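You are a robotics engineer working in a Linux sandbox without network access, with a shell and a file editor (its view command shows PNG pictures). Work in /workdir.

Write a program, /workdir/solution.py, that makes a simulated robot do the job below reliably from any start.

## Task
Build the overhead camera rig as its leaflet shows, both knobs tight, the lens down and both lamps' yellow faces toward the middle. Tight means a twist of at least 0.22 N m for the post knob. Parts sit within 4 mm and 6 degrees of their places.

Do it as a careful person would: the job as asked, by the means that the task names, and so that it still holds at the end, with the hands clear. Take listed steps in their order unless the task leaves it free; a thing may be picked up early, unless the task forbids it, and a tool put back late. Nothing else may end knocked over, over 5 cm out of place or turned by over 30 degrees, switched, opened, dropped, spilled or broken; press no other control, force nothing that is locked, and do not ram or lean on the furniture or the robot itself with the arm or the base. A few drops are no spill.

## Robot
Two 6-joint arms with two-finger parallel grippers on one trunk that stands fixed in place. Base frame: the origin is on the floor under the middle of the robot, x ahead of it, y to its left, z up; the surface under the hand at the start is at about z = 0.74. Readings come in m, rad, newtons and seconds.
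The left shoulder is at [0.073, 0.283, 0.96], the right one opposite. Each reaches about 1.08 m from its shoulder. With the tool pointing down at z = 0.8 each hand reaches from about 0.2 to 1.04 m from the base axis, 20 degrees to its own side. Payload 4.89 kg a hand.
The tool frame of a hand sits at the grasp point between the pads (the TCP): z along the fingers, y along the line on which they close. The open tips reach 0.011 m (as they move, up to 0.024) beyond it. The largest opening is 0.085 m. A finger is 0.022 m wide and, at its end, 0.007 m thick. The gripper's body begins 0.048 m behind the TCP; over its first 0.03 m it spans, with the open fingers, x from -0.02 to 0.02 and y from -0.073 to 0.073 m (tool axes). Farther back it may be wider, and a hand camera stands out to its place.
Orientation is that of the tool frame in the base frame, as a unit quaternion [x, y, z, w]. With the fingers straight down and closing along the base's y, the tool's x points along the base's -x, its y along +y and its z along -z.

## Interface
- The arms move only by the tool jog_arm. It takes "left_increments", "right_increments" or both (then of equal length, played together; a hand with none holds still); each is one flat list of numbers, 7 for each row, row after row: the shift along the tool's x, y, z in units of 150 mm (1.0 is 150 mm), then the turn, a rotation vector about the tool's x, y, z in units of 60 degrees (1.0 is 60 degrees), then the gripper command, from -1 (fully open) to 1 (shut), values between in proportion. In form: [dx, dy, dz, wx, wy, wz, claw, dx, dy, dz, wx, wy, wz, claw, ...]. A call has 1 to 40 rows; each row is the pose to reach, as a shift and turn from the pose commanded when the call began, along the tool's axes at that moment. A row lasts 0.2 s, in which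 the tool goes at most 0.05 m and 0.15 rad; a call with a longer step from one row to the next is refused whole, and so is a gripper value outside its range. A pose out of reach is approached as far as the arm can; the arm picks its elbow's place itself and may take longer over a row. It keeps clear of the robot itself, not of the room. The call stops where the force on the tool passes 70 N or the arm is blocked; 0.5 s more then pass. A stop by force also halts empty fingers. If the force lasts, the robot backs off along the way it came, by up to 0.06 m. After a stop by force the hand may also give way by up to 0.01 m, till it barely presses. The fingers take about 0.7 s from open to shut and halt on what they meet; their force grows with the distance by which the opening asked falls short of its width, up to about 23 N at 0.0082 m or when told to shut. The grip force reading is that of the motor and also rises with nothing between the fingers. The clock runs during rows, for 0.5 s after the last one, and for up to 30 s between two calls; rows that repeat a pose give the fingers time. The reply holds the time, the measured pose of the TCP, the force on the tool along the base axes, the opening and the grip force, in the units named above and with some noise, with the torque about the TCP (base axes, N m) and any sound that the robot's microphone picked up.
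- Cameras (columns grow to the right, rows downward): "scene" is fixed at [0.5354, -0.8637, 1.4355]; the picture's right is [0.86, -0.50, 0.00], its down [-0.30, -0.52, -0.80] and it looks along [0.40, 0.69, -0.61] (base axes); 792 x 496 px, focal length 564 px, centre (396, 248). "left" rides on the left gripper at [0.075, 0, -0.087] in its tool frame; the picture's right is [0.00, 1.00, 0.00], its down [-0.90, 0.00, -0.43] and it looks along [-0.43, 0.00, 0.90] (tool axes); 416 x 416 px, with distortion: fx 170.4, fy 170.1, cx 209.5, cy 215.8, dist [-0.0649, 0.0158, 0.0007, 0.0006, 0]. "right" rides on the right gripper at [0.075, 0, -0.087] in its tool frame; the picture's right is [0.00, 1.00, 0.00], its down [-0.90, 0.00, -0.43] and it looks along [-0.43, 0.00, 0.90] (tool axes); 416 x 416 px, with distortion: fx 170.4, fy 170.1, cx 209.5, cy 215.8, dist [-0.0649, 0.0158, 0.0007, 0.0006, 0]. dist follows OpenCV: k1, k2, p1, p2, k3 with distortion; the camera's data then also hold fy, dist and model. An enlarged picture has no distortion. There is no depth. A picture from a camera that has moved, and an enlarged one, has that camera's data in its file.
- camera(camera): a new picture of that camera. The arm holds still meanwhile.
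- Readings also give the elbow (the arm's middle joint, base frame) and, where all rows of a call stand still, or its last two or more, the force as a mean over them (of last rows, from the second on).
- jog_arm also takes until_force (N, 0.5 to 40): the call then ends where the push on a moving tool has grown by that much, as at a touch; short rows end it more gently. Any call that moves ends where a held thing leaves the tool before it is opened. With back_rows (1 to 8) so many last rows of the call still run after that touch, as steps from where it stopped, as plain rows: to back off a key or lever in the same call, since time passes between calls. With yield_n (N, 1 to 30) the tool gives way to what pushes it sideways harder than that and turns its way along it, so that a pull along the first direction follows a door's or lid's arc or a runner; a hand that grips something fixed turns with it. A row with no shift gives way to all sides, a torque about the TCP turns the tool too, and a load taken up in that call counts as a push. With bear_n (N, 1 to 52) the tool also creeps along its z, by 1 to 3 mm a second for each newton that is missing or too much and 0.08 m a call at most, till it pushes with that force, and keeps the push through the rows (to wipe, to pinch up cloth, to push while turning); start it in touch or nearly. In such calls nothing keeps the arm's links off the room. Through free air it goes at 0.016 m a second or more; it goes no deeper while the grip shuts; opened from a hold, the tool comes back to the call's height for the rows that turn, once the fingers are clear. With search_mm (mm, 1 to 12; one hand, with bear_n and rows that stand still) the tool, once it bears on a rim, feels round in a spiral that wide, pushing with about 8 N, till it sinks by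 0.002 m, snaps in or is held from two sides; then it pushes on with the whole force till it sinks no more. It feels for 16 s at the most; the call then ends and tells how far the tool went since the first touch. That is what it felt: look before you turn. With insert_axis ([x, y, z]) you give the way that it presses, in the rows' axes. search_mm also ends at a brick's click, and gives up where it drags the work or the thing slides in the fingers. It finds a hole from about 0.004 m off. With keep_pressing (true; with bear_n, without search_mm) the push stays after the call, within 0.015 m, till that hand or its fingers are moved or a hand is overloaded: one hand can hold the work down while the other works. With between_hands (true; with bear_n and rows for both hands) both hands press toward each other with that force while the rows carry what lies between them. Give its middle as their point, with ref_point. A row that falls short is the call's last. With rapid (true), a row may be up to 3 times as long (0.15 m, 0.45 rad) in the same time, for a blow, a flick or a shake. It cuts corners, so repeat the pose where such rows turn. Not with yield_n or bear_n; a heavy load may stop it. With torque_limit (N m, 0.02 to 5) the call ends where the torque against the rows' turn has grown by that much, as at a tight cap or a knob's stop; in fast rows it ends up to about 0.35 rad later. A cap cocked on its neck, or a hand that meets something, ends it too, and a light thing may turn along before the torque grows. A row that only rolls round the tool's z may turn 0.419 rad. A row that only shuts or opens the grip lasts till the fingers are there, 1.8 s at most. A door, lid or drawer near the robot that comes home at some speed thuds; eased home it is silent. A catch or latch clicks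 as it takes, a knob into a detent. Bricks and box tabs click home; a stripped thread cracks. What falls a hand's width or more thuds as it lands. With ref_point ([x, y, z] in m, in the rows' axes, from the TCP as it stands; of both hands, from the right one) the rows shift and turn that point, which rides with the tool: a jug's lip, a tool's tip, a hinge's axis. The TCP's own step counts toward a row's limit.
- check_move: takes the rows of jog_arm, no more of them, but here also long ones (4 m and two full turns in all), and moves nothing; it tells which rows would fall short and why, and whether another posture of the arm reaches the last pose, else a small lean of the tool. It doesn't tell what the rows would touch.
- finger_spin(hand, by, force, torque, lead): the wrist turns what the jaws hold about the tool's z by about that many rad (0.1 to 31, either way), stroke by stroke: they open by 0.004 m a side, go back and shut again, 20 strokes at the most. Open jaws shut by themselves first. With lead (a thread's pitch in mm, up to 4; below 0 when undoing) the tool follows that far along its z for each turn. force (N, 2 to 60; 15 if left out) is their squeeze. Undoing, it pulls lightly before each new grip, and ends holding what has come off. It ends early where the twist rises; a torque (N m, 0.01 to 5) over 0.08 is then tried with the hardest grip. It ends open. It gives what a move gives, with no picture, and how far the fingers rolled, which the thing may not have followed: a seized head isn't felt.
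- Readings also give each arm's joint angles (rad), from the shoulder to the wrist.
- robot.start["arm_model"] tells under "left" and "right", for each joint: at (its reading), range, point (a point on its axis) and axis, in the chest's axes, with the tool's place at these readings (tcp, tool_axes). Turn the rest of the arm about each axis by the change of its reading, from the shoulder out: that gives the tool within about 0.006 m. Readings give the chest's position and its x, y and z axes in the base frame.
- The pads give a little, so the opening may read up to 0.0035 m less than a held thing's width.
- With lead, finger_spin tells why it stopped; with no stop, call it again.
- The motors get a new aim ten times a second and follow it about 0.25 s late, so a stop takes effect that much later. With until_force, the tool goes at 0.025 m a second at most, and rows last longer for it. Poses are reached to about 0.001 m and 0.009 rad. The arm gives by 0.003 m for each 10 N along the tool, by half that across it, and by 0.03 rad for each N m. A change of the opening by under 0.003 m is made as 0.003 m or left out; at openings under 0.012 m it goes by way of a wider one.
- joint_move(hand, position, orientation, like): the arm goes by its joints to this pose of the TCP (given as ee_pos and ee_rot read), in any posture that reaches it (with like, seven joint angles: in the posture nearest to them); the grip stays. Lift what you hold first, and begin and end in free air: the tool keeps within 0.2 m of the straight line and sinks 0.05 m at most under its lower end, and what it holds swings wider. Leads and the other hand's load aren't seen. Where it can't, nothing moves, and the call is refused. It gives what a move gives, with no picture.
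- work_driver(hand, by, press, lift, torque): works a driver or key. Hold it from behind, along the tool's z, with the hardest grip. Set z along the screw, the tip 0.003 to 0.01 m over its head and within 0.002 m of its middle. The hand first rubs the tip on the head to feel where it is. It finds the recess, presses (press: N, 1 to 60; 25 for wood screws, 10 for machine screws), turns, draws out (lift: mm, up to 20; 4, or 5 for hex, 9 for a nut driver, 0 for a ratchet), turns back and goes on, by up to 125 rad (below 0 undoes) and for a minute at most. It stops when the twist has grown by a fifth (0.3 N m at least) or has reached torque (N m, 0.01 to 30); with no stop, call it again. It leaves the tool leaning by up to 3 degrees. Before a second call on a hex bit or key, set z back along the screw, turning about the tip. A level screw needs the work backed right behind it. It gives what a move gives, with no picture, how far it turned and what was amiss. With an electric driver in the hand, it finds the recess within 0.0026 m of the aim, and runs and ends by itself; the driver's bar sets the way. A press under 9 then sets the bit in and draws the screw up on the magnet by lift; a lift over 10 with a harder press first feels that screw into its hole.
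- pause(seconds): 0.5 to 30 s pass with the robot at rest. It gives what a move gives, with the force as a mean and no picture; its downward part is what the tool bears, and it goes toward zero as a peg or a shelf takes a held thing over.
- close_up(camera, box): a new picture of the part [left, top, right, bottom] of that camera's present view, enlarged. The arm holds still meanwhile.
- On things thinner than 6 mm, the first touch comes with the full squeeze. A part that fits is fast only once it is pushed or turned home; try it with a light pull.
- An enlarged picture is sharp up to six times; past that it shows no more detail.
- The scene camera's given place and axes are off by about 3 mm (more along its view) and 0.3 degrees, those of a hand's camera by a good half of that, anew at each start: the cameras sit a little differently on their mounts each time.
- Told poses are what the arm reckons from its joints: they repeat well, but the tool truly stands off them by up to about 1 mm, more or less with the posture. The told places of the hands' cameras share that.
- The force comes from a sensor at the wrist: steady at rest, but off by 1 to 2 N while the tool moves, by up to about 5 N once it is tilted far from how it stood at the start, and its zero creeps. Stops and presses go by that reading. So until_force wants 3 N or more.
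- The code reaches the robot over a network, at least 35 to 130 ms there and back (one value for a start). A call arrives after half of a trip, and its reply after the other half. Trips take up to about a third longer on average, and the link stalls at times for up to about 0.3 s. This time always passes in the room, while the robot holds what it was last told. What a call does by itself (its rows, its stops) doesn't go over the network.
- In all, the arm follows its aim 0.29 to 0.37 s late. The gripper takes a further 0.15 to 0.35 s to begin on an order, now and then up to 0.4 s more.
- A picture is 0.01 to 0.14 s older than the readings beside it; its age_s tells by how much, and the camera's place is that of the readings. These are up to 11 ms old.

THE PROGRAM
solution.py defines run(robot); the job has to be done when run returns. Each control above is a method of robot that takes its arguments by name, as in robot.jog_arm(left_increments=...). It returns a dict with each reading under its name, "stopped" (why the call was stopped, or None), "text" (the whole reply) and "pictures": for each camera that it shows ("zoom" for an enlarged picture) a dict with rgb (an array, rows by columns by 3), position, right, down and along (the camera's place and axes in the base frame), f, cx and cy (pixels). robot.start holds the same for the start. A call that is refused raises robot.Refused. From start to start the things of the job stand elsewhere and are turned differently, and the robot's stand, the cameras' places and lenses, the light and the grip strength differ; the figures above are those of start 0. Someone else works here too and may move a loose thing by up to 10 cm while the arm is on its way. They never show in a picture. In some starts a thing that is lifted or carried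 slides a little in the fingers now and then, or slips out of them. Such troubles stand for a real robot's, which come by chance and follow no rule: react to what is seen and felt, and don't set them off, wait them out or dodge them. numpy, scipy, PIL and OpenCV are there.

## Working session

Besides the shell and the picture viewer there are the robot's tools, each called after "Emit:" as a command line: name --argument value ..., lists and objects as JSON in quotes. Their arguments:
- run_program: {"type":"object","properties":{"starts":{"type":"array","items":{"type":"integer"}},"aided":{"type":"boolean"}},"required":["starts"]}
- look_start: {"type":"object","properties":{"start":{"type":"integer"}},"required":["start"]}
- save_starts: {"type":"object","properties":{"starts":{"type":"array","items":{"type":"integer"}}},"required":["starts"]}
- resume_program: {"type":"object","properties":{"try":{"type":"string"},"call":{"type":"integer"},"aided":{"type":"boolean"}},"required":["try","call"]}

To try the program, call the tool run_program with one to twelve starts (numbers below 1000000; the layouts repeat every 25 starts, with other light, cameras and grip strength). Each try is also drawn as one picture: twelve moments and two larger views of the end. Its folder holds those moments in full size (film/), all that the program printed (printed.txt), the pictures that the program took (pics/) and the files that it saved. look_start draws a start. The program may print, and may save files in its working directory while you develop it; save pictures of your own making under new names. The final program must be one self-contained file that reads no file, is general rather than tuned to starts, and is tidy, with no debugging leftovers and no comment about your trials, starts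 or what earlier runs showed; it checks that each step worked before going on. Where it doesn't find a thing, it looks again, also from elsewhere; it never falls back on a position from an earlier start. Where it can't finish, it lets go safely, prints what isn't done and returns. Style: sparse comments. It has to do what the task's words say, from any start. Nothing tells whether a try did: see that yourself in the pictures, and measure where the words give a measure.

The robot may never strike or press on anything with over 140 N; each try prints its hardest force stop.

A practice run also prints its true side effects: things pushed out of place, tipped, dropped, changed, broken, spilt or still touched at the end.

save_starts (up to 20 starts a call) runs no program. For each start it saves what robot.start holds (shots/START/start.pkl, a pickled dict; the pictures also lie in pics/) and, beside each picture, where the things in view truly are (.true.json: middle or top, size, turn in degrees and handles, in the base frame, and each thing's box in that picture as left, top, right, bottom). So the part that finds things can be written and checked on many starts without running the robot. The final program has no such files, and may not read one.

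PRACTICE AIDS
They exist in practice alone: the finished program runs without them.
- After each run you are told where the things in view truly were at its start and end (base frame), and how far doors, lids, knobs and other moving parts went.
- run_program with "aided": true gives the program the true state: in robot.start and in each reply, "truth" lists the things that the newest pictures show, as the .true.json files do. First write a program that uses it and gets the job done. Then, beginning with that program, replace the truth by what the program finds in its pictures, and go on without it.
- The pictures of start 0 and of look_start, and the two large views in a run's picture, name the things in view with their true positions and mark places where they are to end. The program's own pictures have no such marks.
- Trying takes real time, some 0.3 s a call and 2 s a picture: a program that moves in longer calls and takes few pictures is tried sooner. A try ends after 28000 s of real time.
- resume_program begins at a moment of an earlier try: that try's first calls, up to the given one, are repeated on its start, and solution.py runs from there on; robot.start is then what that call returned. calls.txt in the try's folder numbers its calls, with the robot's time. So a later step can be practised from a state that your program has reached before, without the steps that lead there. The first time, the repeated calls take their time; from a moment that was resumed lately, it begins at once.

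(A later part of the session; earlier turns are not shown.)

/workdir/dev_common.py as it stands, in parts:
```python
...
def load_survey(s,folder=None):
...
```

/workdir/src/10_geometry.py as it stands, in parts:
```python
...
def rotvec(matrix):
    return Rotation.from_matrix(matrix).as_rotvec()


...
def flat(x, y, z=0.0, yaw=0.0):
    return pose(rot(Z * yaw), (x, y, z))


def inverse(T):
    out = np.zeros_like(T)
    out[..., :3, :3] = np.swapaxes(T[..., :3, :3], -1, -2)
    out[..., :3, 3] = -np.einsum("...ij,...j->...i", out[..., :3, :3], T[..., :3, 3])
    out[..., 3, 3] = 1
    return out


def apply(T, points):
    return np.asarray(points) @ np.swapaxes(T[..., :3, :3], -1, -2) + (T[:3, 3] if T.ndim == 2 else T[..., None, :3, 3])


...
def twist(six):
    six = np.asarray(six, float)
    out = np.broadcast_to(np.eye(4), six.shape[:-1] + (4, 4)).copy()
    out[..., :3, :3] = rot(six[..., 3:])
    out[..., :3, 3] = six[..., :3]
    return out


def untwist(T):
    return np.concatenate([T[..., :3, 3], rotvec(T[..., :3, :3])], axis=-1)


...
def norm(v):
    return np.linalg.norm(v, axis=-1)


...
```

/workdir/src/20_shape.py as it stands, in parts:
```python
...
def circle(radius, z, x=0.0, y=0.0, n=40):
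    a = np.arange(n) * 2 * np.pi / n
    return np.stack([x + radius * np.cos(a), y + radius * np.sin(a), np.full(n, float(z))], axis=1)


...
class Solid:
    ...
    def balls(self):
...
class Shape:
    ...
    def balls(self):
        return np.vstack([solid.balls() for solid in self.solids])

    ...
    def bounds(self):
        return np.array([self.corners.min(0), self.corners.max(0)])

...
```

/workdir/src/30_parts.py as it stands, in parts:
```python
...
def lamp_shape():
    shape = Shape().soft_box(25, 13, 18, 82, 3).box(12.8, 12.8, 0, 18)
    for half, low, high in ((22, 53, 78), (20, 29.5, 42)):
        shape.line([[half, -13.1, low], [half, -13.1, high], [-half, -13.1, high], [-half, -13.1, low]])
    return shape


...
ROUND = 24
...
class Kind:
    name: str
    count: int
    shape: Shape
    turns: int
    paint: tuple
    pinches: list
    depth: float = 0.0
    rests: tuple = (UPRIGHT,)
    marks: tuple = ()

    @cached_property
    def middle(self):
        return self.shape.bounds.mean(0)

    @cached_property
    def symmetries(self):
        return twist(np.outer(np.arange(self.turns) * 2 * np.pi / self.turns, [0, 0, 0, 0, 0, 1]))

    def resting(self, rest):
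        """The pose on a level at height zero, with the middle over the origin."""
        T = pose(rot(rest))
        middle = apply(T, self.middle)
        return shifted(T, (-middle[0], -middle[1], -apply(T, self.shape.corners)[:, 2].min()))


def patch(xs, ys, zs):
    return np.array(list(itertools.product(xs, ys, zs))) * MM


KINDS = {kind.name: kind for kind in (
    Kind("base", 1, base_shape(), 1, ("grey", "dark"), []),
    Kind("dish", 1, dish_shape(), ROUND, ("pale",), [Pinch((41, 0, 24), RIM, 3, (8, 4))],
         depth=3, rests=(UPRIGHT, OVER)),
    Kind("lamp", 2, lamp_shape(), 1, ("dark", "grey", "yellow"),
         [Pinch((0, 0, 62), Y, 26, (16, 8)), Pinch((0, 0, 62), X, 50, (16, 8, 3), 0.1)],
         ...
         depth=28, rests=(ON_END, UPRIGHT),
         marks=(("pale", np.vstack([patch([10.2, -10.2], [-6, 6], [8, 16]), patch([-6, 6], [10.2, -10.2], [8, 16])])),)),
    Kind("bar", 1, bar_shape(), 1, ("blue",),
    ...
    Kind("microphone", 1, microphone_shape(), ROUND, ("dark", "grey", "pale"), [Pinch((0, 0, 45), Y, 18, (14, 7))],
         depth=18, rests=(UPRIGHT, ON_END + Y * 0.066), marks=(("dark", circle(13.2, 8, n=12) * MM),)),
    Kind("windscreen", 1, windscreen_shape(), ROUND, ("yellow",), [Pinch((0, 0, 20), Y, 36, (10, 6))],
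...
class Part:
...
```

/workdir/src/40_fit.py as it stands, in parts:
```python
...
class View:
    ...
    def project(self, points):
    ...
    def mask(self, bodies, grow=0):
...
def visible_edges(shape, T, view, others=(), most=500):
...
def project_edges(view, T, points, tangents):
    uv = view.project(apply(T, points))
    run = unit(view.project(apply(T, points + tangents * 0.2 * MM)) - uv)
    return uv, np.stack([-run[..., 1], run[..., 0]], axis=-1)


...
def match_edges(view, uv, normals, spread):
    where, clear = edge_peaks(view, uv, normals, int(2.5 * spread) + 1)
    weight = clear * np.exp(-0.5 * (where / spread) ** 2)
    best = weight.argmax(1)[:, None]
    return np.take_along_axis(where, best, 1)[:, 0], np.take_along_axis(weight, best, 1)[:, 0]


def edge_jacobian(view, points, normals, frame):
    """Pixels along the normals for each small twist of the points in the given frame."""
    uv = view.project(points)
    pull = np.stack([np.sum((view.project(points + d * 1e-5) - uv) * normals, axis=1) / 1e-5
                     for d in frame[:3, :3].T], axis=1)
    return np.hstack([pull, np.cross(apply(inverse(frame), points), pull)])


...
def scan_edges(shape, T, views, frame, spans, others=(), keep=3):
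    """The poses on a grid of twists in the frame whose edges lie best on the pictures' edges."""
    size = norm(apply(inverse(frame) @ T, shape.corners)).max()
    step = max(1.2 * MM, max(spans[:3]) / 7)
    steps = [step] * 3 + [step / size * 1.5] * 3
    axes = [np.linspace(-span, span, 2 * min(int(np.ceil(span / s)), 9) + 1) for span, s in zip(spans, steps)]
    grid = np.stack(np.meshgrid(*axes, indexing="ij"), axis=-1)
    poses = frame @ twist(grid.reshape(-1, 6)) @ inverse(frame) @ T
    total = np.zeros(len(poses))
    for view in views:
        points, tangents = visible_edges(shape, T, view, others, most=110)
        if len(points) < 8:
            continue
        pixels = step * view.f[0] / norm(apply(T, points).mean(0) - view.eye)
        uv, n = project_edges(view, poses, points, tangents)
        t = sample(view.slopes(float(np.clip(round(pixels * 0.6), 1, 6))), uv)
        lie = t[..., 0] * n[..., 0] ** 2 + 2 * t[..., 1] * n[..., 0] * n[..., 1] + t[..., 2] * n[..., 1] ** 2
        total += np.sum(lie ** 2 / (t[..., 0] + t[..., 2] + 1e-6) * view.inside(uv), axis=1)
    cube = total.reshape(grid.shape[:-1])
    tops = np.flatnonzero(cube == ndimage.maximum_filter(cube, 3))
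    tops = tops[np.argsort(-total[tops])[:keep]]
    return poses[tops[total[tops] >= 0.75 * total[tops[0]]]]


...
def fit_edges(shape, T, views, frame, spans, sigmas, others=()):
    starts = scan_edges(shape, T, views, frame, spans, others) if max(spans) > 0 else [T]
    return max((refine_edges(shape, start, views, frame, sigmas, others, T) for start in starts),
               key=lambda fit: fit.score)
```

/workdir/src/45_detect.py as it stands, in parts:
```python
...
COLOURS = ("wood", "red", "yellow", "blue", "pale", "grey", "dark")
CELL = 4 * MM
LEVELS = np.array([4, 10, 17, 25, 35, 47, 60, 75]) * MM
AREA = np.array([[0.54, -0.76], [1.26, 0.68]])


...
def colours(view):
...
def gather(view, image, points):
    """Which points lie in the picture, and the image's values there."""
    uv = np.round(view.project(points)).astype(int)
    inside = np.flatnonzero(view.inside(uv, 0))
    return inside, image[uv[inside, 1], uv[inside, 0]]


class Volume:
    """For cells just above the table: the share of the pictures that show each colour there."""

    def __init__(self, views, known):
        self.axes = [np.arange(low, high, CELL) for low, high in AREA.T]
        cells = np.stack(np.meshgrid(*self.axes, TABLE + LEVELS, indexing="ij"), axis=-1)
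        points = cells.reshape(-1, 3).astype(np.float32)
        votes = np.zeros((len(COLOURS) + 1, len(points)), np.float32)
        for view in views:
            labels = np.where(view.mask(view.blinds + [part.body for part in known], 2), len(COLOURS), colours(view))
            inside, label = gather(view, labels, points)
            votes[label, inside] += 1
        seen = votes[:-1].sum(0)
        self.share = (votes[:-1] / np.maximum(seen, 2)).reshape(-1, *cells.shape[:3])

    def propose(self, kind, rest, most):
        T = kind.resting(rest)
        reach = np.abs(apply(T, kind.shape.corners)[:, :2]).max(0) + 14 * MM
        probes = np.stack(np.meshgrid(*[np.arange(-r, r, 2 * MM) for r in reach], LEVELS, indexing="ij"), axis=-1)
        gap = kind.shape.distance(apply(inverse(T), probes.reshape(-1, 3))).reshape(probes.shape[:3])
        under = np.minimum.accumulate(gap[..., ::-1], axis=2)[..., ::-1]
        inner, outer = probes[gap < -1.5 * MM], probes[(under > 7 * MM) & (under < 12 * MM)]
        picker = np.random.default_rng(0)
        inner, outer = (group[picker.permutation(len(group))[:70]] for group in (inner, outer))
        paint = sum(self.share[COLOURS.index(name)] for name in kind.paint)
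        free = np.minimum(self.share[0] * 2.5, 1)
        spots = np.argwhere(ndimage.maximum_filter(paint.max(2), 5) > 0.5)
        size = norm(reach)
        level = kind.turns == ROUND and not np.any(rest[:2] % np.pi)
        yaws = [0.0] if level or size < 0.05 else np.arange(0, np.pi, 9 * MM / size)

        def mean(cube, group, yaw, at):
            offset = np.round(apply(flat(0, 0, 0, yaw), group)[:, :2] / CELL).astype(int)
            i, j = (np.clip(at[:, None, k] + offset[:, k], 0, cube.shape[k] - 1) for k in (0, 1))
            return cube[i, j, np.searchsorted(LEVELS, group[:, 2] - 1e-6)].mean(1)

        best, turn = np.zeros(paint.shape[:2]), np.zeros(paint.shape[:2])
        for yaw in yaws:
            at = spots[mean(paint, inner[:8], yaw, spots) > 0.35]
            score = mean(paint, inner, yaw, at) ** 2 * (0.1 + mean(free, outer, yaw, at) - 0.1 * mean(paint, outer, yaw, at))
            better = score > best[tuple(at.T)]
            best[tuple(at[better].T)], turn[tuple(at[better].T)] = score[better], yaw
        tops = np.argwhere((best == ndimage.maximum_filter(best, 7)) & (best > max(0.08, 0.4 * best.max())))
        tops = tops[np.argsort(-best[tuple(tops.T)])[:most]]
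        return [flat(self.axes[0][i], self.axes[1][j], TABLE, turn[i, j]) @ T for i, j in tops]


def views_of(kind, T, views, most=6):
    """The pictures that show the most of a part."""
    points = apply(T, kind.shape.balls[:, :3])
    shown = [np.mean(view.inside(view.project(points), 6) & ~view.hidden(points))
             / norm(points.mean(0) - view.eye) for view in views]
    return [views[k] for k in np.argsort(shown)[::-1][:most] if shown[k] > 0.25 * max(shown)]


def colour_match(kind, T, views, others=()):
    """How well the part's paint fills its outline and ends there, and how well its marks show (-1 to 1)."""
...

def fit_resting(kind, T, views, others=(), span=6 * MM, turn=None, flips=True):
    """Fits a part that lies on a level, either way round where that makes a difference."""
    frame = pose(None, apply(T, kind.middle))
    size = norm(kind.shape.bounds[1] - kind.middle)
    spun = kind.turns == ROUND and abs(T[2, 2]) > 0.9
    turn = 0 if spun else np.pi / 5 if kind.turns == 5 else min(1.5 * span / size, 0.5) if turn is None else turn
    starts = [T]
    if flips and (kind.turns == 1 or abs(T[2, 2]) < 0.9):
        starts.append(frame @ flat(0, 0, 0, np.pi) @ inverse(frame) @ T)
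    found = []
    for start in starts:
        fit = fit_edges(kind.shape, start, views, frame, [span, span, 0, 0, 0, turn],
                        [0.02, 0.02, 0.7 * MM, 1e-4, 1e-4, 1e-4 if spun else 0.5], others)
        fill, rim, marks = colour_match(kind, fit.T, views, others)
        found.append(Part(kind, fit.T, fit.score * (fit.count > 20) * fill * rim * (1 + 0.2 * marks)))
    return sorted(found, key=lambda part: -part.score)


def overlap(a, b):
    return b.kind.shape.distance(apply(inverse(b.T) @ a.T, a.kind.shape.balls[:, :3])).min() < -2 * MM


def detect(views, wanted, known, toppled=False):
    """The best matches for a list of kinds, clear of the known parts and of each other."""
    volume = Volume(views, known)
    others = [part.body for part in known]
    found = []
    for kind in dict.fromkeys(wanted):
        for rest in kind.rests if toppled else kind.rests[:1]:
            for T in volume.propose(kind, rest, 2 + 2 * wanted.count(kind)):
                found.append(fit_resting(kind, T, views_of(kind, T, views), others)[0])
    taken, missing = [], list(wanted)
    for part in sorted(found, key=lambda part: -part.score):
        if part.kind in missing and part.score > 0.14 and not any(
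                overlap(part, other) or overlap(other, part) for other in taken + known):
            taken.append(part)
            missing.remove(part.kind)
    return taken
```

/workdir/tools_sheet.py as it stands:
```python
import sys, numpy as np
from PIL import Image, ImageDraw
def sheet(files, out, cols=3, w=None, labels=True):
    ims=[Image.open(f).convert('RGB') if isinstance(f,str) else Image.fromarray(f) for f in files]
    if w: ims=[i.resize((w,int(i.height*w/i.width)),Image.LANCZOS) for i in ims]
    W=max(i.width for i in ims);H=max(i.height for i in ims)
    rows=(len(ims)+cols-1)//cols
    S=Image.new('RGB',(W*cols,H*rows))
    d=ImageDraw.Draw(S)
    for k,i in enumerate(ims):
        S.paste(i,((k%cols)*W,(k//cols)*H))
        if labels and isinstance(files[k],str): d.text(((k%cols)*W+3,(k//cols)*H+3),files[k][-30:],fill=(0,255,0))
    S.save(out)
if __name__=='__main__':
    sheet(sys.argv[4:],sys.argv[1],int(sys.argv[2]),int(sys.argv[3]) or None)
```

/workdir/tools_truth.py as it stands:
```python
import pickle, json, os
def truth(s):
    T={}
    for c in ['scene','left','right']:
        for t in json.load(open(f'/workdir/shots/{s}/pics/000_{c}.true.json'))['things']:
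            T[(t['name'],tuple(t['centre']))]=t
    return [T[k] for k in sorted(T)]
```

```bash
cd /workdir && python3 - <<'EOF'
p='/workdir/src/45_detect.py';s=open(p).read()
a=s.index('class Volume:');b=s.index('    def propose(')
s=s[:a]+'''class Volume:
    """For cells just above the table: what each picture shows there."""

    def __init__(self, views, table):
        self.axes = [np.arange(low, high, CELL) for low, high in AREA.T]
        cells = np.stack(np.meshgrid(*self.axes, TABLE + LEVELS, indexing="ij"), axis=-1)
        self.on_table = table.covers(cells[:, :, 0], 5 * MM)
        self.size = cells.shape[:3]
        self.views = views
        self.pixels = [gather(view, np.arange(view.size.prod(), dtype=np.int32).reshape(view.size[::-1]),
                              cells.reshape(-1, 3)) for view in views]
        self.share = None

    def count(self, known):
        """The share of the pictures that show each colour in a cell, where no known part is in the way."""
        votes = np.zeros((len(COLOURS) + 1, np.prod(self.size)), np.float32)
        for view, (inside, pixel) in zip(self.views, self.pixels):
            labels = np.where(view.mask(view.blinds + [part.body for part in known], 2), len(COLOURS), colours(view))
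            votes[labels.ravel()[pixel], inside] += 1
        seen = votes[:-1].sum(0)
        self.share = (votes[:-1] / np.maximum(seen, 1.5)).reshape(-1, *self.size)
        self.share[0][seen.reshape(self.size) == 0] = 0.2

'''+s[b:]
s=s.replace("spots = np.argwhere(ndimage.maximum_filter(paint.max(2), 5) > 0.5)","spots = np.argwhere((ndimage.maximum_filter(paint.max(2), 5) > 0.5) & self.on_table)")
s=s.replace('''            score = mean(paint, inner, yaw, at) ** 2 * (0.1 + mean(free, outer, yaw, at) - 0.1 * mean(paint, outer, yaw, at))
''','''            score = mean(paint, inner, yaw, at) ** 2 * mean(free, outer, yaw, at)
''').replace("(best > max(0.08, 0.4 * best.max()))","(best > max(0.05, 0.3 * best.max()))").replace("ndimage.maximum_filter(best, 7)","ndimage.maximum_filter(best, 9)")
a=s.index('def fit_resting(');b=s.index('def overlap(')
s=s[:a]+'''def fit_resting(kind, T, views, others=(), span=6 * MM, flips=True):
    """Fits a part that lies on a level, either way round where that makes a difference; the better one first."""
    extent = T[:3, :3] * (kind.shape.bounds[1] - kind.middle)
    long = extent[:2, np.argmax(norm(extent[:2].T))]
    frame = flat(*apply(T, kind.middle), np.arctan2(long[1], long[0]))
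    spun = kind.turns == ROUND and abs(T[2, 2]) > 0.9
    turn = 0 if spun else np.pi / 5 if kind.turns == 5 else min(1.5 * span / norm(long), 0.5)
    sigmas = [0.02, 0.02, 0.7 * MM, 1e-4, 1e-4, 1e-4 if spun else 0.5]
    starts = [T]
    if flips and (kind.turns == 1 or abs(T[2, 2]) < 0.9):
        starts.append(frame @ flat(0, 0, 0, np.pi) @ inverse(frame) @ T)
    found = []
    for start in starts:
        slim = kind.name in ("post", "bar")
        fit = fit_edges(kind.shape, start, views, frame, [0 if slim else span, span, 0, 0, 0, turn], sigmas, others)
        if slim:
            along = fit.T @ inverse(start) @ frame
            fit = fit_edges(kind.shape, fit.T, views, along, [span + 25 * MM, 0, 0, 0, 0, 0], sigmas, others)
        fill, rim, marks = colour_match(kind, fit.T, views, others)
        found.append(Part(kind, fit.T, fit.score * (fit.count > 20) * fill * rim * (1 + 0.3 * marks)))
    return sorted(found, key=lambda part: -part.score)


'''+s[b:]
a=s.index('def detect(')
s=s[:a]+'''def detect(views, table, wanted, known, toppled=False):
    """The best matches for a list of kinds, clear of the known parts and of each other."""
    volume = Volume(views, table)
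    taken, missing = [], list(wanted)
    for least in (0.4, 0.22):
        for kind in [KINDS[name] for name in EASIEST_FIRST if KINDS[name] in missing]:
            volume.count(known + taken)
            others = [part.body for part in known + taken]
            guesses = []
            for rest in kind.rests if toppled else kind.rests[:1]:
                for T in volume.propose(kind, rest, 8):
                    best = views_of(kind, T, views)
                    guesses.append((np.prod(colour_match(kind, T, best, others)[:2]), T, best))
            found = []
            for match, T, best in sorted(guesses, key=lambda guess: -guess[0])[:8]:
                sure = [part for part in found if part.score > 0.45]
                if match < 0.25 or (len(sure) >= missing.count(kind) and not toppled):
                    break
                if toppled or not any(overlap(Part(kind, T), other) for other in sure):
                    found.append(fit_resting(kind, T, best, others)[0])
            for part in sorted(found, key=lambda part: -part.score):
                if kind in missing and part.score > least and not any(overlap(part, other) for other in known + taken):
                    taken.append(part)
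                    missing.remove(kind)
    return taken


class Table:
    """The top's outline, and how far each place lies from the things on it that are no parts of the rig."""
    STEP = 10 * MM

    def __init__(self, views):
        self.axes = [np.arange(low, high, self.STEP) for low, high in AREA.T] + [TABLE + np.arange(0.005, 0.34, self.STEP)]
        self.cells = np.stack(np.meshgrid(*self.axes, indexing="ij"), axis=-1)
        floor = self.cells[:, :, 0].reshape(-1, 3) * [1, 1, 0] + Z * TABLE
        wood, seen = np.zeros((2, len(floor)))
        for view in views:
            inside, label = gather(view, np.where(view.mask(view.blinds, 2), -1, colours(view).astype(int)), floor)
            wood[inside] += label == 0
            seen[inside] += label >= 0
        top = ndimage.binary_opening((wood > 0.7 * seen).reshape(self.cells.shape[:2]), np.ones((4, 4)))
        corners = floor[top.ravel(), :2]
        self.sides = ConvexHull(corners).equations
        self.front, self.back = np.percentile(corners[:, 0], [0.5, 99.5]) + [-self.STEP, self.STEP]
        self.gaps = np.ones(self.cells.shape[:3])

    def covers(self, points, margin=0.0):
        return (points[..., :2] @ self.sides[:, :2].T + self.sides[:, 2]).max(-1) < self.STEP / 2 - margin

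    def map_clutter(self, views, parts):
        points = self.cells.reshape(-1, 3)
        wood, other = np.zeros((2, len(points)))
        for view in views:
            masked = view.mask(view.blinds + [part.body for part in parts], 4)
            inside, label = gather(view, np.where(masked, -1, colours(view).astype(int)), points)
            wood[inside] += label == 0
            other[inside] += label > 0
        wood, other = wood.reshape(self.gaps.shape), other.reshape(self.gaps.shape)
        foot = (other[..., 0] >= 2) & (wood[..., 0] < 0.25 * other[..., 0]) & self.covers(self.cells[:, :, 0], self.STEP)
        foot = ndimage.binary_opening(foot, np.ones((2, 2)))
        solid = np.logical_and.accumulate(wood < 0.25 * other + 0.1, axis=2) & foot[..., None]
        if solid.any():
            self.gaps = (ndimage.distance_transform_edt(~solid) - 0.7) * self.STEP

    def distance(self, points):
        """To the top, which may be thick, to the wall behind it and to the clutter."""
        ahead, above = self.front - points[..., 0], points[..., 2] - TABLE
        top = np.hypot(np.maximum(ahead, 0), np.maximum(above, 0)) + np.minimum(np.maximum(ahead, above), 0)
        index = (points - self.cells[0, 0, 0]) / self.STEP
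        clutter = ndimage.map_coordinates(self.gaps, np.moveaxis(index, -1, 0), order=1, cval=1.0)
        return np.minimum(np.minimum(top, self.back - points[..., 0]), clutter)
'''
s=s.replace('''AREA = np.array([[0.54, -0.76], [1.26, 0.68]])
''','''AREA = np.array([[0.54, -0.76], [1.34, 0.68]])
EASIEST_FIRST = ("base", "bar", "camera", "dish", "cradle", "knob", "windscreen", "hood", "post", "lamp", "microphone")
''')
s=s.replace('''def overlap(a, b):
    return b.kind.shape.distance(apply(inverse(b.T) @ a.T, a.kind.shape.balls[:, :3])).min() < -2 * MM
''','''def overlap(a, b):
    return any(other.kind.shape.distance(apply(inverse(other.T) @ one.T, one.kind.shape.balls[:, :3])).min() < -2 * MM
               for one, other in ((a, b), (b, a)))
''')
open(p,'w').write(s)
p='/workdir/src/40_fit.py';s=open(p).read()
s=s.replace('''    step = max(1.2 * MM, max(spans[:3]) / 7)
    steps = [step] * 3 + [step / size * 1.5] * 3
    axes = [np.linspace(-span, span, 2 * min(int(np.ceil(span / s)), 9) + 1) for span, s in zip(spans, steps)]
''','''    travel = np.asarray(spans) * np.repeat([1, size / 1.5], 3)
    step = next(s for s in np.arange(1.2, 30, 0.2) * MM if np.prod(2 * np.ceil(travel / s) + 1) < 2500)
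    axes = [np.linspace(-span, span, 2 * int(np.ceil(way / step)) + 1) for span, way in zip(spans, travel)]
''')
open(p,'w').write(s)
p='/workdir/src/30_parts.py';s=open(p).read()
s=s.replace('''         marks=(("pale", np.vstack([patch([10.2, -10.2], [-6, 6], [8, 16]), patch([-6, 6], [10.2, -10.2], [8, 16])])),)),''','''         marks=(("pale", patch([-10.2], [-5, 0, 5], [7, 15, 158, 166])),
                ("wood", np.vstack([patch([-8], [-9, 9], [178, 183, 188]), patch([0], [-4, 4], [-8, -12])])))),''')
open(p,'w').write(s)
EOF
cat > dev_detect.py <<'EOF'
from dev_common import *
import time
P=pickle.load(open('true_poses.pkl','rb'))
for s in map(int,sys.argv[1:]):
    t0=time.time();V=load_survey(s)
    wanted=[k for k in KINDS.values() for _ in range(k.count)]
    table=Table(V);found=detect(V,table,wanted,[]);table.map_clutter(V,found);out=[]
    for p in found:
        kind=p.kind
        d,T0=min(((norm(apply(T0,kind.middle)-p.middle),T0) for n,T0,_,_ in P[s] if n==kind.name),key=lambda r:r[0])
        a=min(norm(rotvec((inverse(T0@S)@p.T)[:3,:3])) for S in kind.symmetries)
        out.append(f"{kind.name[:4]}{p.score:.2f}"+(f"!{d*1000:.0f}mm" if d>.003 else '')+(f"!{a/DEG:.0f}deg" if a>.06 and kind.turns!=ROUND else ''))
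    print(s,f'{time.time()-t0:.0f}s',len(found),' '.join(out),round(table.front,2),round(table.back,2))
    H=(table.gaps<0).sum(2)
    im=np.dstack([np.where(H>0,60+H*5,0),table.covers(table.cells[:,:,0])*40,H*0]).astype(np.uint8)
    im=cv2.resize(im[::-1,::-1],None,fx=4,fy=4,interpolation=0)
    for p in found:
        for b in apply(p.T,p.kind.shape.balls[:,:3]): cv2.circle(im,(int((.675-b[1])*400),int((1.335-b[0])*400)),2,(100,200,255),-1)
    cv2.imwrite(f'pics/map{s}.png',im[...,::-1])
    pickle.dump(([(p.kind.name,p.T) for p in found],table.__dict__),open(f'/tmp/scene{s}.pkl','wb'))
EOF
cat > par.sh <<'EOF'
#!/bin/bash
export OMP_NUM_THREADS=1
python3 $1 0 1 2 3 4 5 > /tmp/a.txt 2>&1 & python3 $1 6 7 8 9 10 11 > /tmp/b.txt 2>&1; wait; cat /tmp/a.txt /tmp/b.txt
EOF
chmod +x par.sh; ./par.sh dev_detect.py; python3 tools_sheet.py pics/a.png 3 0 pics/map{0..11}.png
```

```text
0 27s 14 base0.56 bar0.44!4mm came0.75 dish0.62 crad0.62 knob0.61!3mm knob0.59!4mm wind0.57 hood0.74 hood0.55 post0.61 post0.57 lamp0.72 micr0.39 0.59 1.3
1 30s 12 base0.65 bar0.77 came0.75 dish0.63 crad0.60 knob0.61 knob0.61 wind0.56 hood0.79 hood0.70 post0.59 post0.58 0.59 1.29
2 29s 14 base0.58 bar0.54 came0.92 dish0.61 crad0.56 knob0.60 knob0.56 wind0.60 hood0.73 hood0.68 post0.60 post0.56 lamp0.67 micr0.57 0.59 1.29
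3 18s 14 base0.65 bar0.65 came0.81 dish0.62 crad0.63 knob0.68 knob0.66 wind0.67 hood0.76 hood0.70 post0.57 post0.53 lamp0.48 micr0.65 0.59 1.29
4 33s 12 base0.61 bar0.68 came0.87 dish0.64 crad0.62 knob0.65 knob0.64 wind0.62 hood0.73 hood0.70 post0.59 post0.53 0.59 1.29
5 16s 15 base0.57 bar0.59 came0.66 dish0.69 crad0.58 knob0.59 knob0.57 wind0.48 hood0.71 hood0.68 post0.57 post0.55 lamp0.78 lamp0.53 micr0.53 0.59 1.29
6 26s 14 base0.60 bar0.55 came0.89 dish0.66 crad0.58 knob0.60 knob0.60 wind0.50 hood0.72 hood0.70 post0.55 post0.51 micr0.55 lamp0.22!7mm!22deg 0.59 1.29
7 24s 15 base0.54 came0.85 dish0.57 crad0.55!7mm knob0.64 knob0.63 wind0.71 hood0.71 hood0.67 post0.53 post0.46 lamp0.70 lamp0.66!3mm micr0.52 bar0.42 0.59 1.29
8 22s 14 base0.62 bar0.54 came0.91 dish0.52!4mm crad0.62 knob0.62 knob0.60!3mm wind0.59 hood0.71 hood0.66 post0.55 post0.54 lamp0.77 lamp0.74 0.59 1.3
9 26s 13 base0.65 bar0.68 came0.80 dish0.74 crad0.62 knob0.66!3mm knob0.65 wind0.63 hood0.77 hood0.70 post0.63 post0.63 micr0.58 0.59 1.3
10 23s 14 base0.68 bar0.68 came0.77 dish0.66 crad0.67 knob0.67 knob0.62 wind0.64 hood0.78 hood0.77 post0.69 post0.62 lamp0.87 micr0.53 0.59 1.3
11 30s 13 base0.66 bar0.66 came0.73 dish0.64 crad0.56 knob0.62 knob0.59 wind0.61 hood0.76 hood0.72 post0.61 post0.58 lamp0.82 0.59 1.3
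```

```bash
cd /workdir && cat > /tmp/d.py <<'EOF'
import sys; sys.path.insert(0,'/workdir')
from dev_common import *
P=pickle.load(open('true_poses.pkl','rb'))
pal=np.array([[120,80,30],[255,0,0],[255,255,0],[0,0,255],[255,255,255],[130,130,130],[0,0,0]],np.uint8)
ims=[]
for s in(1,4):
    V=load_survey(s);table=Table(V);vol=Volume(V,table);vol.count([Part(KINDS[n],F) for n,_,F,_ in P[s] if n not in('lamp','microphone')])
    for n,T,F,_ in P[s]:
        if n not in('lamp','microphone'): continue
        k=KINDS[n];vs=views_of(k,F,V)
        print(s,n,F[:2,3],np.round(colour_match(k,F,vs),2),[round(float(norm(G[:2,3]-F[:2,3])),3) for G in vol.propose(k,UPRIGHT,8)])
        for v in vs[:2]:
            u=np.round(v.project(apply(F,k.middle))).astype(int);a=np.clip(u-55,0,306)
            ims+=[v.rgb[a[1]:a[1]+110,a[0]:a[0]+110],pal[colours(v)][a[1]:a[1]+110,a[0]:a[0]+110]]
sheet(ims,'pics/a.png',8,190)
EOF
python3 /tmp/d.py
```

```text
1 microphone [ 0.74 -0.51] [0.59 0.84 0.07] [1.028, 0.925, 1.099, 0.764, 0.822, 1.022, 0.532, 1.183]
1 lamp [0.67 0.24] [0.86 0.99 0.  ] [0.006, 0.296, 0.338, 0.414, 0.346, 0.457, 0.327, 0.787]
1 lamp [0.93 0.39] [0.82 1.   0.81] [0.299, 0.001, 0.327, 0.379, 0.132, 0.284, 0.288, 0.981]
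4 microphone [ 0.73 -0.54] [ 0.65  0.94 -0.03] [1.031, 0.975, 0.493, 0.882, 1.139, 1.134, 1.107, 1.216]
4 lamp [ 0.67 -0.05] [0.84 0.96 0.95] [0.002, 0.327, 0.624, 0.705, 0.52, 0.74, 0.635, 0.629]
4 lamp [0.75 0.27] [0.86 0.94 0.19] [0.327, 0.002, 0.321, 0.392, 0.226, 0.413, 0.308, 0.308]
```

View /workdir/pics/a.png

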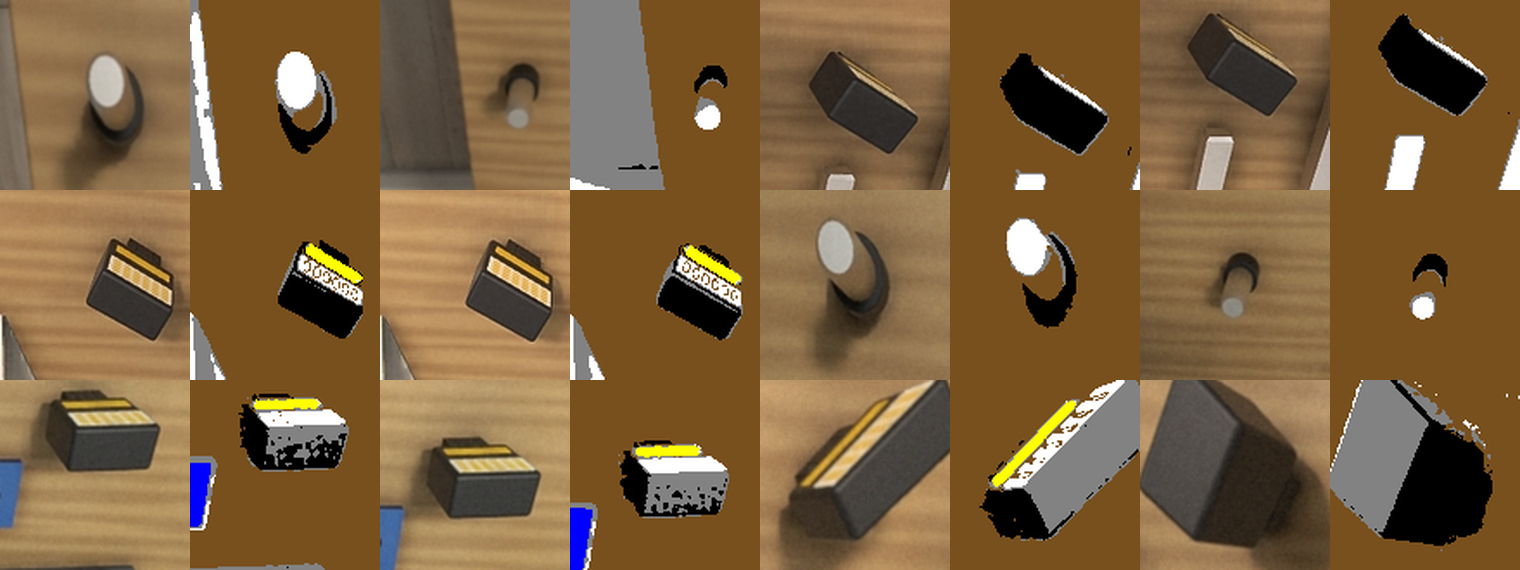

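```bash
cd /workdir && python3 - <<'EOF'
p='/workdir/src/45_detect.py';s=open(p).read()
s=s.replace("LEVELS = np.array([4, 10, 17, 25, 35, 47, 60, 75]) * MM","LEVELS = np.array([4, 10, 17, 25, 35, 48, 63, 76]) * MM")
a=s.index('    def propose(');b=s.index('def views_of(')
s=s[:a]+'''    def mean(self, cube, probes, yaw, spots):
        offset = np.round(apply(flat(0, 0, 0, yaw), probes)[:, :2] / CELL).astype(int)
        i, j = (np.clip(spots[:, None, k] + offset[:, k], 0, self.size[k] - 1) for k in (0, 1))
        return cube[i, j, np.searchsorted(LEVELS, probes[:, 2] - 1e-6)].mean(1)

    def propose(self, kind, rest, most):
        """Poses at which the part's colours fill its body and the table shows round it."""
        T = kind.resting(rest)
        reach = np.abs(apply(T, kind.shape.corners)[:, :2]).max(0) + 14 * MM
        probes = np.stack(np.meshgrid(*[np.arange(-r, r, 2 * MM) for r in reach], LEVELS, indexing="ij"), axis=-1)
        local = apply(inverse(T), probes)
        gap = kind.shape.distance(local)
        under = np.minimum.accumulate(gap[..., ::-1], axis=2)[..., ::-1]
        shuffled = np.random.default_rng(0).permutation
        outer = shuffled(probes[(under > 7 * MM) & (under < 12 * MM)])[:60]
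        zones = [(sum(self.share[COLOURS.index(name)] for name in paint),
                  shuffled(probes[(gap < -1.5 * MM) & (local[..., 2] > low * MM) & (local[..., 2] < high * MM)])[:60])
                 for paint, low, high in kind.zones or [(kind.paint, 0, 200)]]
        free = np.minimum(self.share[0] * 2.5, 1)
        near = ndimage.maximum_filter(zones[0][0].max(2), 13) > 0.5
        spots = np.argwhere(near & self.on_table)
        whole = 2 * np.pi if kind.zones else np.pi
        yaws = [0.0] if kind.turns > 4 and abs(T[2, 2]) > 0.9 else np.arange(0, whole, 9 * MM / norm(reach))
        best, turn = np.zeros((2, *self.size[:2]))
        for yaw in yaws:
            at = spots[self.mean(zones[0][0], zones[0][1][:8], yaw, spots) > 0.35]
            filled = np.prod([self.mean(*zone, yaw, at) for zone in zones], axis=0) ** (2 / len(zones))
            score = filled * self.mean(free, outer, yaw, at)
            better = score > best[tuple(at.T)]
            best[tuple(at[better].T)], turn[tuple(at[better].T)] = score[better], yaw
        tops = np.argwhere((best == ndimage.maximum_filter(best, 9)) & (best > max(0.05, 0.3 * best.max())))
        tops = tops[np.argsort(-best[tuple(tops.T)])[:most]]
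        return [flat(self.axes[0][i], self.axes[1][j], TABLE, turn[i, j]) @ T for i, j in tops]


'''+s[b:]
open(p,'w').write(s)
p='/workdir/src/30_parts.py';s=open(p).read()
s=s.replace("    marks: tuple = ()\n","    marks: tuple = ()\n    zones: tuple = ()\n")
s=s.replace('''marks=(("dark", circle(13.2, 8, n=12) * MM),)),''','''marks=(("dark", circle(13.2, 8, n=12) * MM),),
         zones=((("dark", "grey"), 0, 18), (("pale",), 58, 66))),''')
s=s.replace('''Kind("lamp", 2, lamp_shape(), 1, ("dark", "grey", "yellow"),''','''Kind("lamp", 2, lamp_shape(), 1, ("dark", "grey", "yellow"),''')
open(p,'w').write(s)
EOF
./par.sh dev_detect.py; python3 tools_sheet.py pics/a.png 3 0 pics/map{0..11}.png
```

```text
0 18s 15 base0.57 bar0.45!4mm came0.89 dish0.62 crad0.62 knob0.62!4mm knob0.59!4mm wind0.57 hood0.74 hood0.55 post0.61 post0.57 lamp0.72 lamp0.63!3mm micr0.39 0.59 1.3
1 16s 15 base0.65 bar0.77 came0.75 dish0.63 crad0.60 knob0.61 knob0.60 wind0.56 hood0.79 hood0.73 post0.59 post0.58 lamp0.83 lamp0.59 micr0.35 0.59 1.29
2 34s 15 base0.58 bar0.44 came0.92 dish0.61 crad0.56 knob0.60 knob0.56 wind0.60 hood0.73 hood0.68 post0.60 post0.56 lamp0.67 lamp0.60 micr0.57 0.59 1.29
3 30s 15 base0.65 bar0.66 came0.81 dish0.64 crad0.63 knob0.68 knob0.66 wind0.67 hood0.77 hood0.70 post0.57 post0.53 lamp0.48 lamp0.45 micr0.65 0.59 1.29
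4 33s 15 base0.61 bar0.64 came0.85 dish0.64 crad0.62 knob0.65 knob0.64 wind0.62 hood0.73 hood0.70 post0.59 post0.53 lamp0.82 lamp0.61 micr0.47 0.59 1.29
5 28s 15 base0.57 bar0.69!3mm came0.66 dish0.69 crad0.58 knob0.59 knob0.57 wind0.48 hood0.71 hood0.68 post0.57 post0.55 lamp0.78 lamp0.53 micr0.53 0.59 1.29
6 13s 15 base0.58 bar0.59 came0.89 dish0.66 crad0.58 knob0.60 knob0.60 wind0.50 hood0.72 hood0.70 post0.55 post0.51 lamp0.73 lamp0.64 micr0.55 0.59 1.29
7 38s 15 base0.54 came0.85 dish0.57 crad0.55!7mm knob0.64 knob0.63 wind0.71 hood0.71 hood0.53 post0.53 post0.45 lamp0.72 lamp0.44!8deg micr0.52 bar0.41 0.59 1.29
8 27s 15 base0.62 bar0.54 came0.91 dish0.52!4mm crad0.62 knob0.62 knob0.60!3mm wind0.59 hood0.71 hood0.66 post0.55 post0.54 lamp0.78 lamp0.57 micr0.53 0.59 1.3
9 25s 15 base0.65 bar0.68 came0.80 dish0.74 crad0.62 knob0.66!3mm knob0.65 wind0.63 hood0.77 hood0.70 post0.63 post0.63 lamp0.86 lamp0.81 micr0.58 0.59 1.3
10 30s 15 base0.68 bar0.68 came0.77 dish0.66 crad0.67 knob0.67 knob0.62 wind0.64 hood0.78 hood0.77 post0.69 post0.62 lamp0.87 lamp0.70 micr0.53 0.59 1.3
11 27s 15 base0.66 bar0.66 came0.73 dish0.64 crad0.56 knob0.62 knob0.59 wind0.61 hood0.76 hood0.72 post0.61 post0.57 lamp0.82 lamp0.75 micr0.62 0.59 1.3
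```

```bash
cd /workdir && cat > /tmp/d.py <<'EOF'
import sys; sys.path.insert(0,'/workdir')
from dev_common import *
P=pickle.load(open('true_poses.pkl','rb'))
for s in(0,7,8):
    V=load_survey(s)
    B=[(SHAPES,T) for SHAPES,T in[(KINDS[n].shape,T) for n,T,_,_ in P[s]]]
    for g in range(8):
        vs=V[4*g:4*g+4];T0=vs[0].T.copy()
        for sp in(6,5,4,3,2,1.5,1,1):
            A=np.diag(1/np.array([.003]*3+[.01]*3)**2);b=np.zeros(6)
            for v in vs:
                for sh,T in B:
                    p,t=visible_edges(sh,T,v,most=100)
                    if len(p)<5: continue
                    uv,n=project_edges(v,T,p,t);o,w=match_edges(v,uv,n,sp);J=-edge_jacobian(v,apply(T,p),n,v.T)[:,:]
                    J[:,:3]=0;A+=J.T@(J*w[:,None]);b+=J.T@(o*w)
            d=twist(np.linalg.solve(A,b))
            for v in vs: v.T=v.T@d
        print(s,vs[0].camera,untwist(inverse(T0)@vs[0].T)[3:]*1000,'told->used',untwist(inverse(vs[0].told)@T0)*1000)
EOF
python3 /tmp/d.py
```

```text
0 left [ 3.09 -4.08  3.33] told->used [ 0.69  1.22  2.2   0.24 -0.28 -0.47]
0 left [ 5.05 -4.46  0.55] told->used [ 0.82  1.19  1.89 -1.47 -0.74  2.05]
0 left [ 1.99 -4.74  0.83] told->used [0.65 1.26 1.58 0.62 0.31 0.94]
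0 left [ 2.05 -4.83  1.38] told->used [0.85 1.27 1.72 0.69 0.1  0.8 ]
0 right [ 1.01 -1.58  2.91] told->used [-3.27 -0.55  1.44  0.1  -0.17  0.28]
0 right [ 1.51 -1.78  3.86] told->used [-3.37 -0.37  1.07 -0.29 -0.02  0.24]
0 right [ 0.53 -2.11  2.78] told->used [-3.15 -0.5   1.23  0.63 -0.29  0.83]
0 right [ 0.97 -2.09  2.68] told->used [-3.15 -0.34  1.5   0.35 -0.17  0.83]
7 left [ 0.65 -3.56 -0.56] told->used [-1.04  1.39  3.68 -0.23 -0.3  -0.36]
7 left [-0.2  -3.27  0.32] told->used [-1.24  1.41  3.33 -0.41 -0.24 -0.12]
7 left [ 1.65 -2.27 -0.91] told->used [-1.63  0.92  3.55 -1.55 -0.47 -1.19]
7 left [ 1.4  -2.85 -0.92] told->used [-1.06  1.19  3.38 -1.97 -1.03  0.53]
7 right [-3.75  2.53 -1.01] told->used [ 1.6  -0.69 -2.33  0.    0.09  0.15]
7 right [-2.36  2.26  3.3 ] told->used [ 1.52 -0.5  -2.16 -0.11  0.26 -2.27]
7 right [-3.32  3.4   1.81] told->used [ 1.39 -0.26 -2.36  1.49 -0.08 -0.61]
7 right [-3.41  4.63  0.45] told->used [ 1.61 -0.41 -2.49  1.14 -1.39 -0.54]
8 left [ 1.25 -0.12 -0.61] told->used [-0.9  -0.    4.08 -0.11  0.02  0.11]
8 left [ 2.49 -0.92 -1.2 ] told->used [-0.82 -0.45  3.95 -1.92  0.88  0.53]
8 left [ 1.38  1.5  -1.  ] told->used [-0.71  0.03  3.73  0.67 -0.45 -0.1 ]
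8 left [ 1.71  0.91 -0.06] told->used [-0.89 -0.17  3.81  0.21 -0.54 -0.8 ]
8 right [ 2.74 -2.54 -0.45] told->used [-0.81 -1.94 -2.95 -0.02 -0.39  0.01]
8 right [ 3.72 -4.7   0.29] told->used [-1.   -1.97 -3.12 -1.1   1.36  2.13]
8 right [ 3.48 -2.87  0.77] told->used [-1.12 -2.39 -3.04 -0.99  0.53 -0.25]
8 right [ 3.22 -2.73 -0.68] told->used [-1.34 -1.87 -2.78 -0.31  0.23 -0.71]
```

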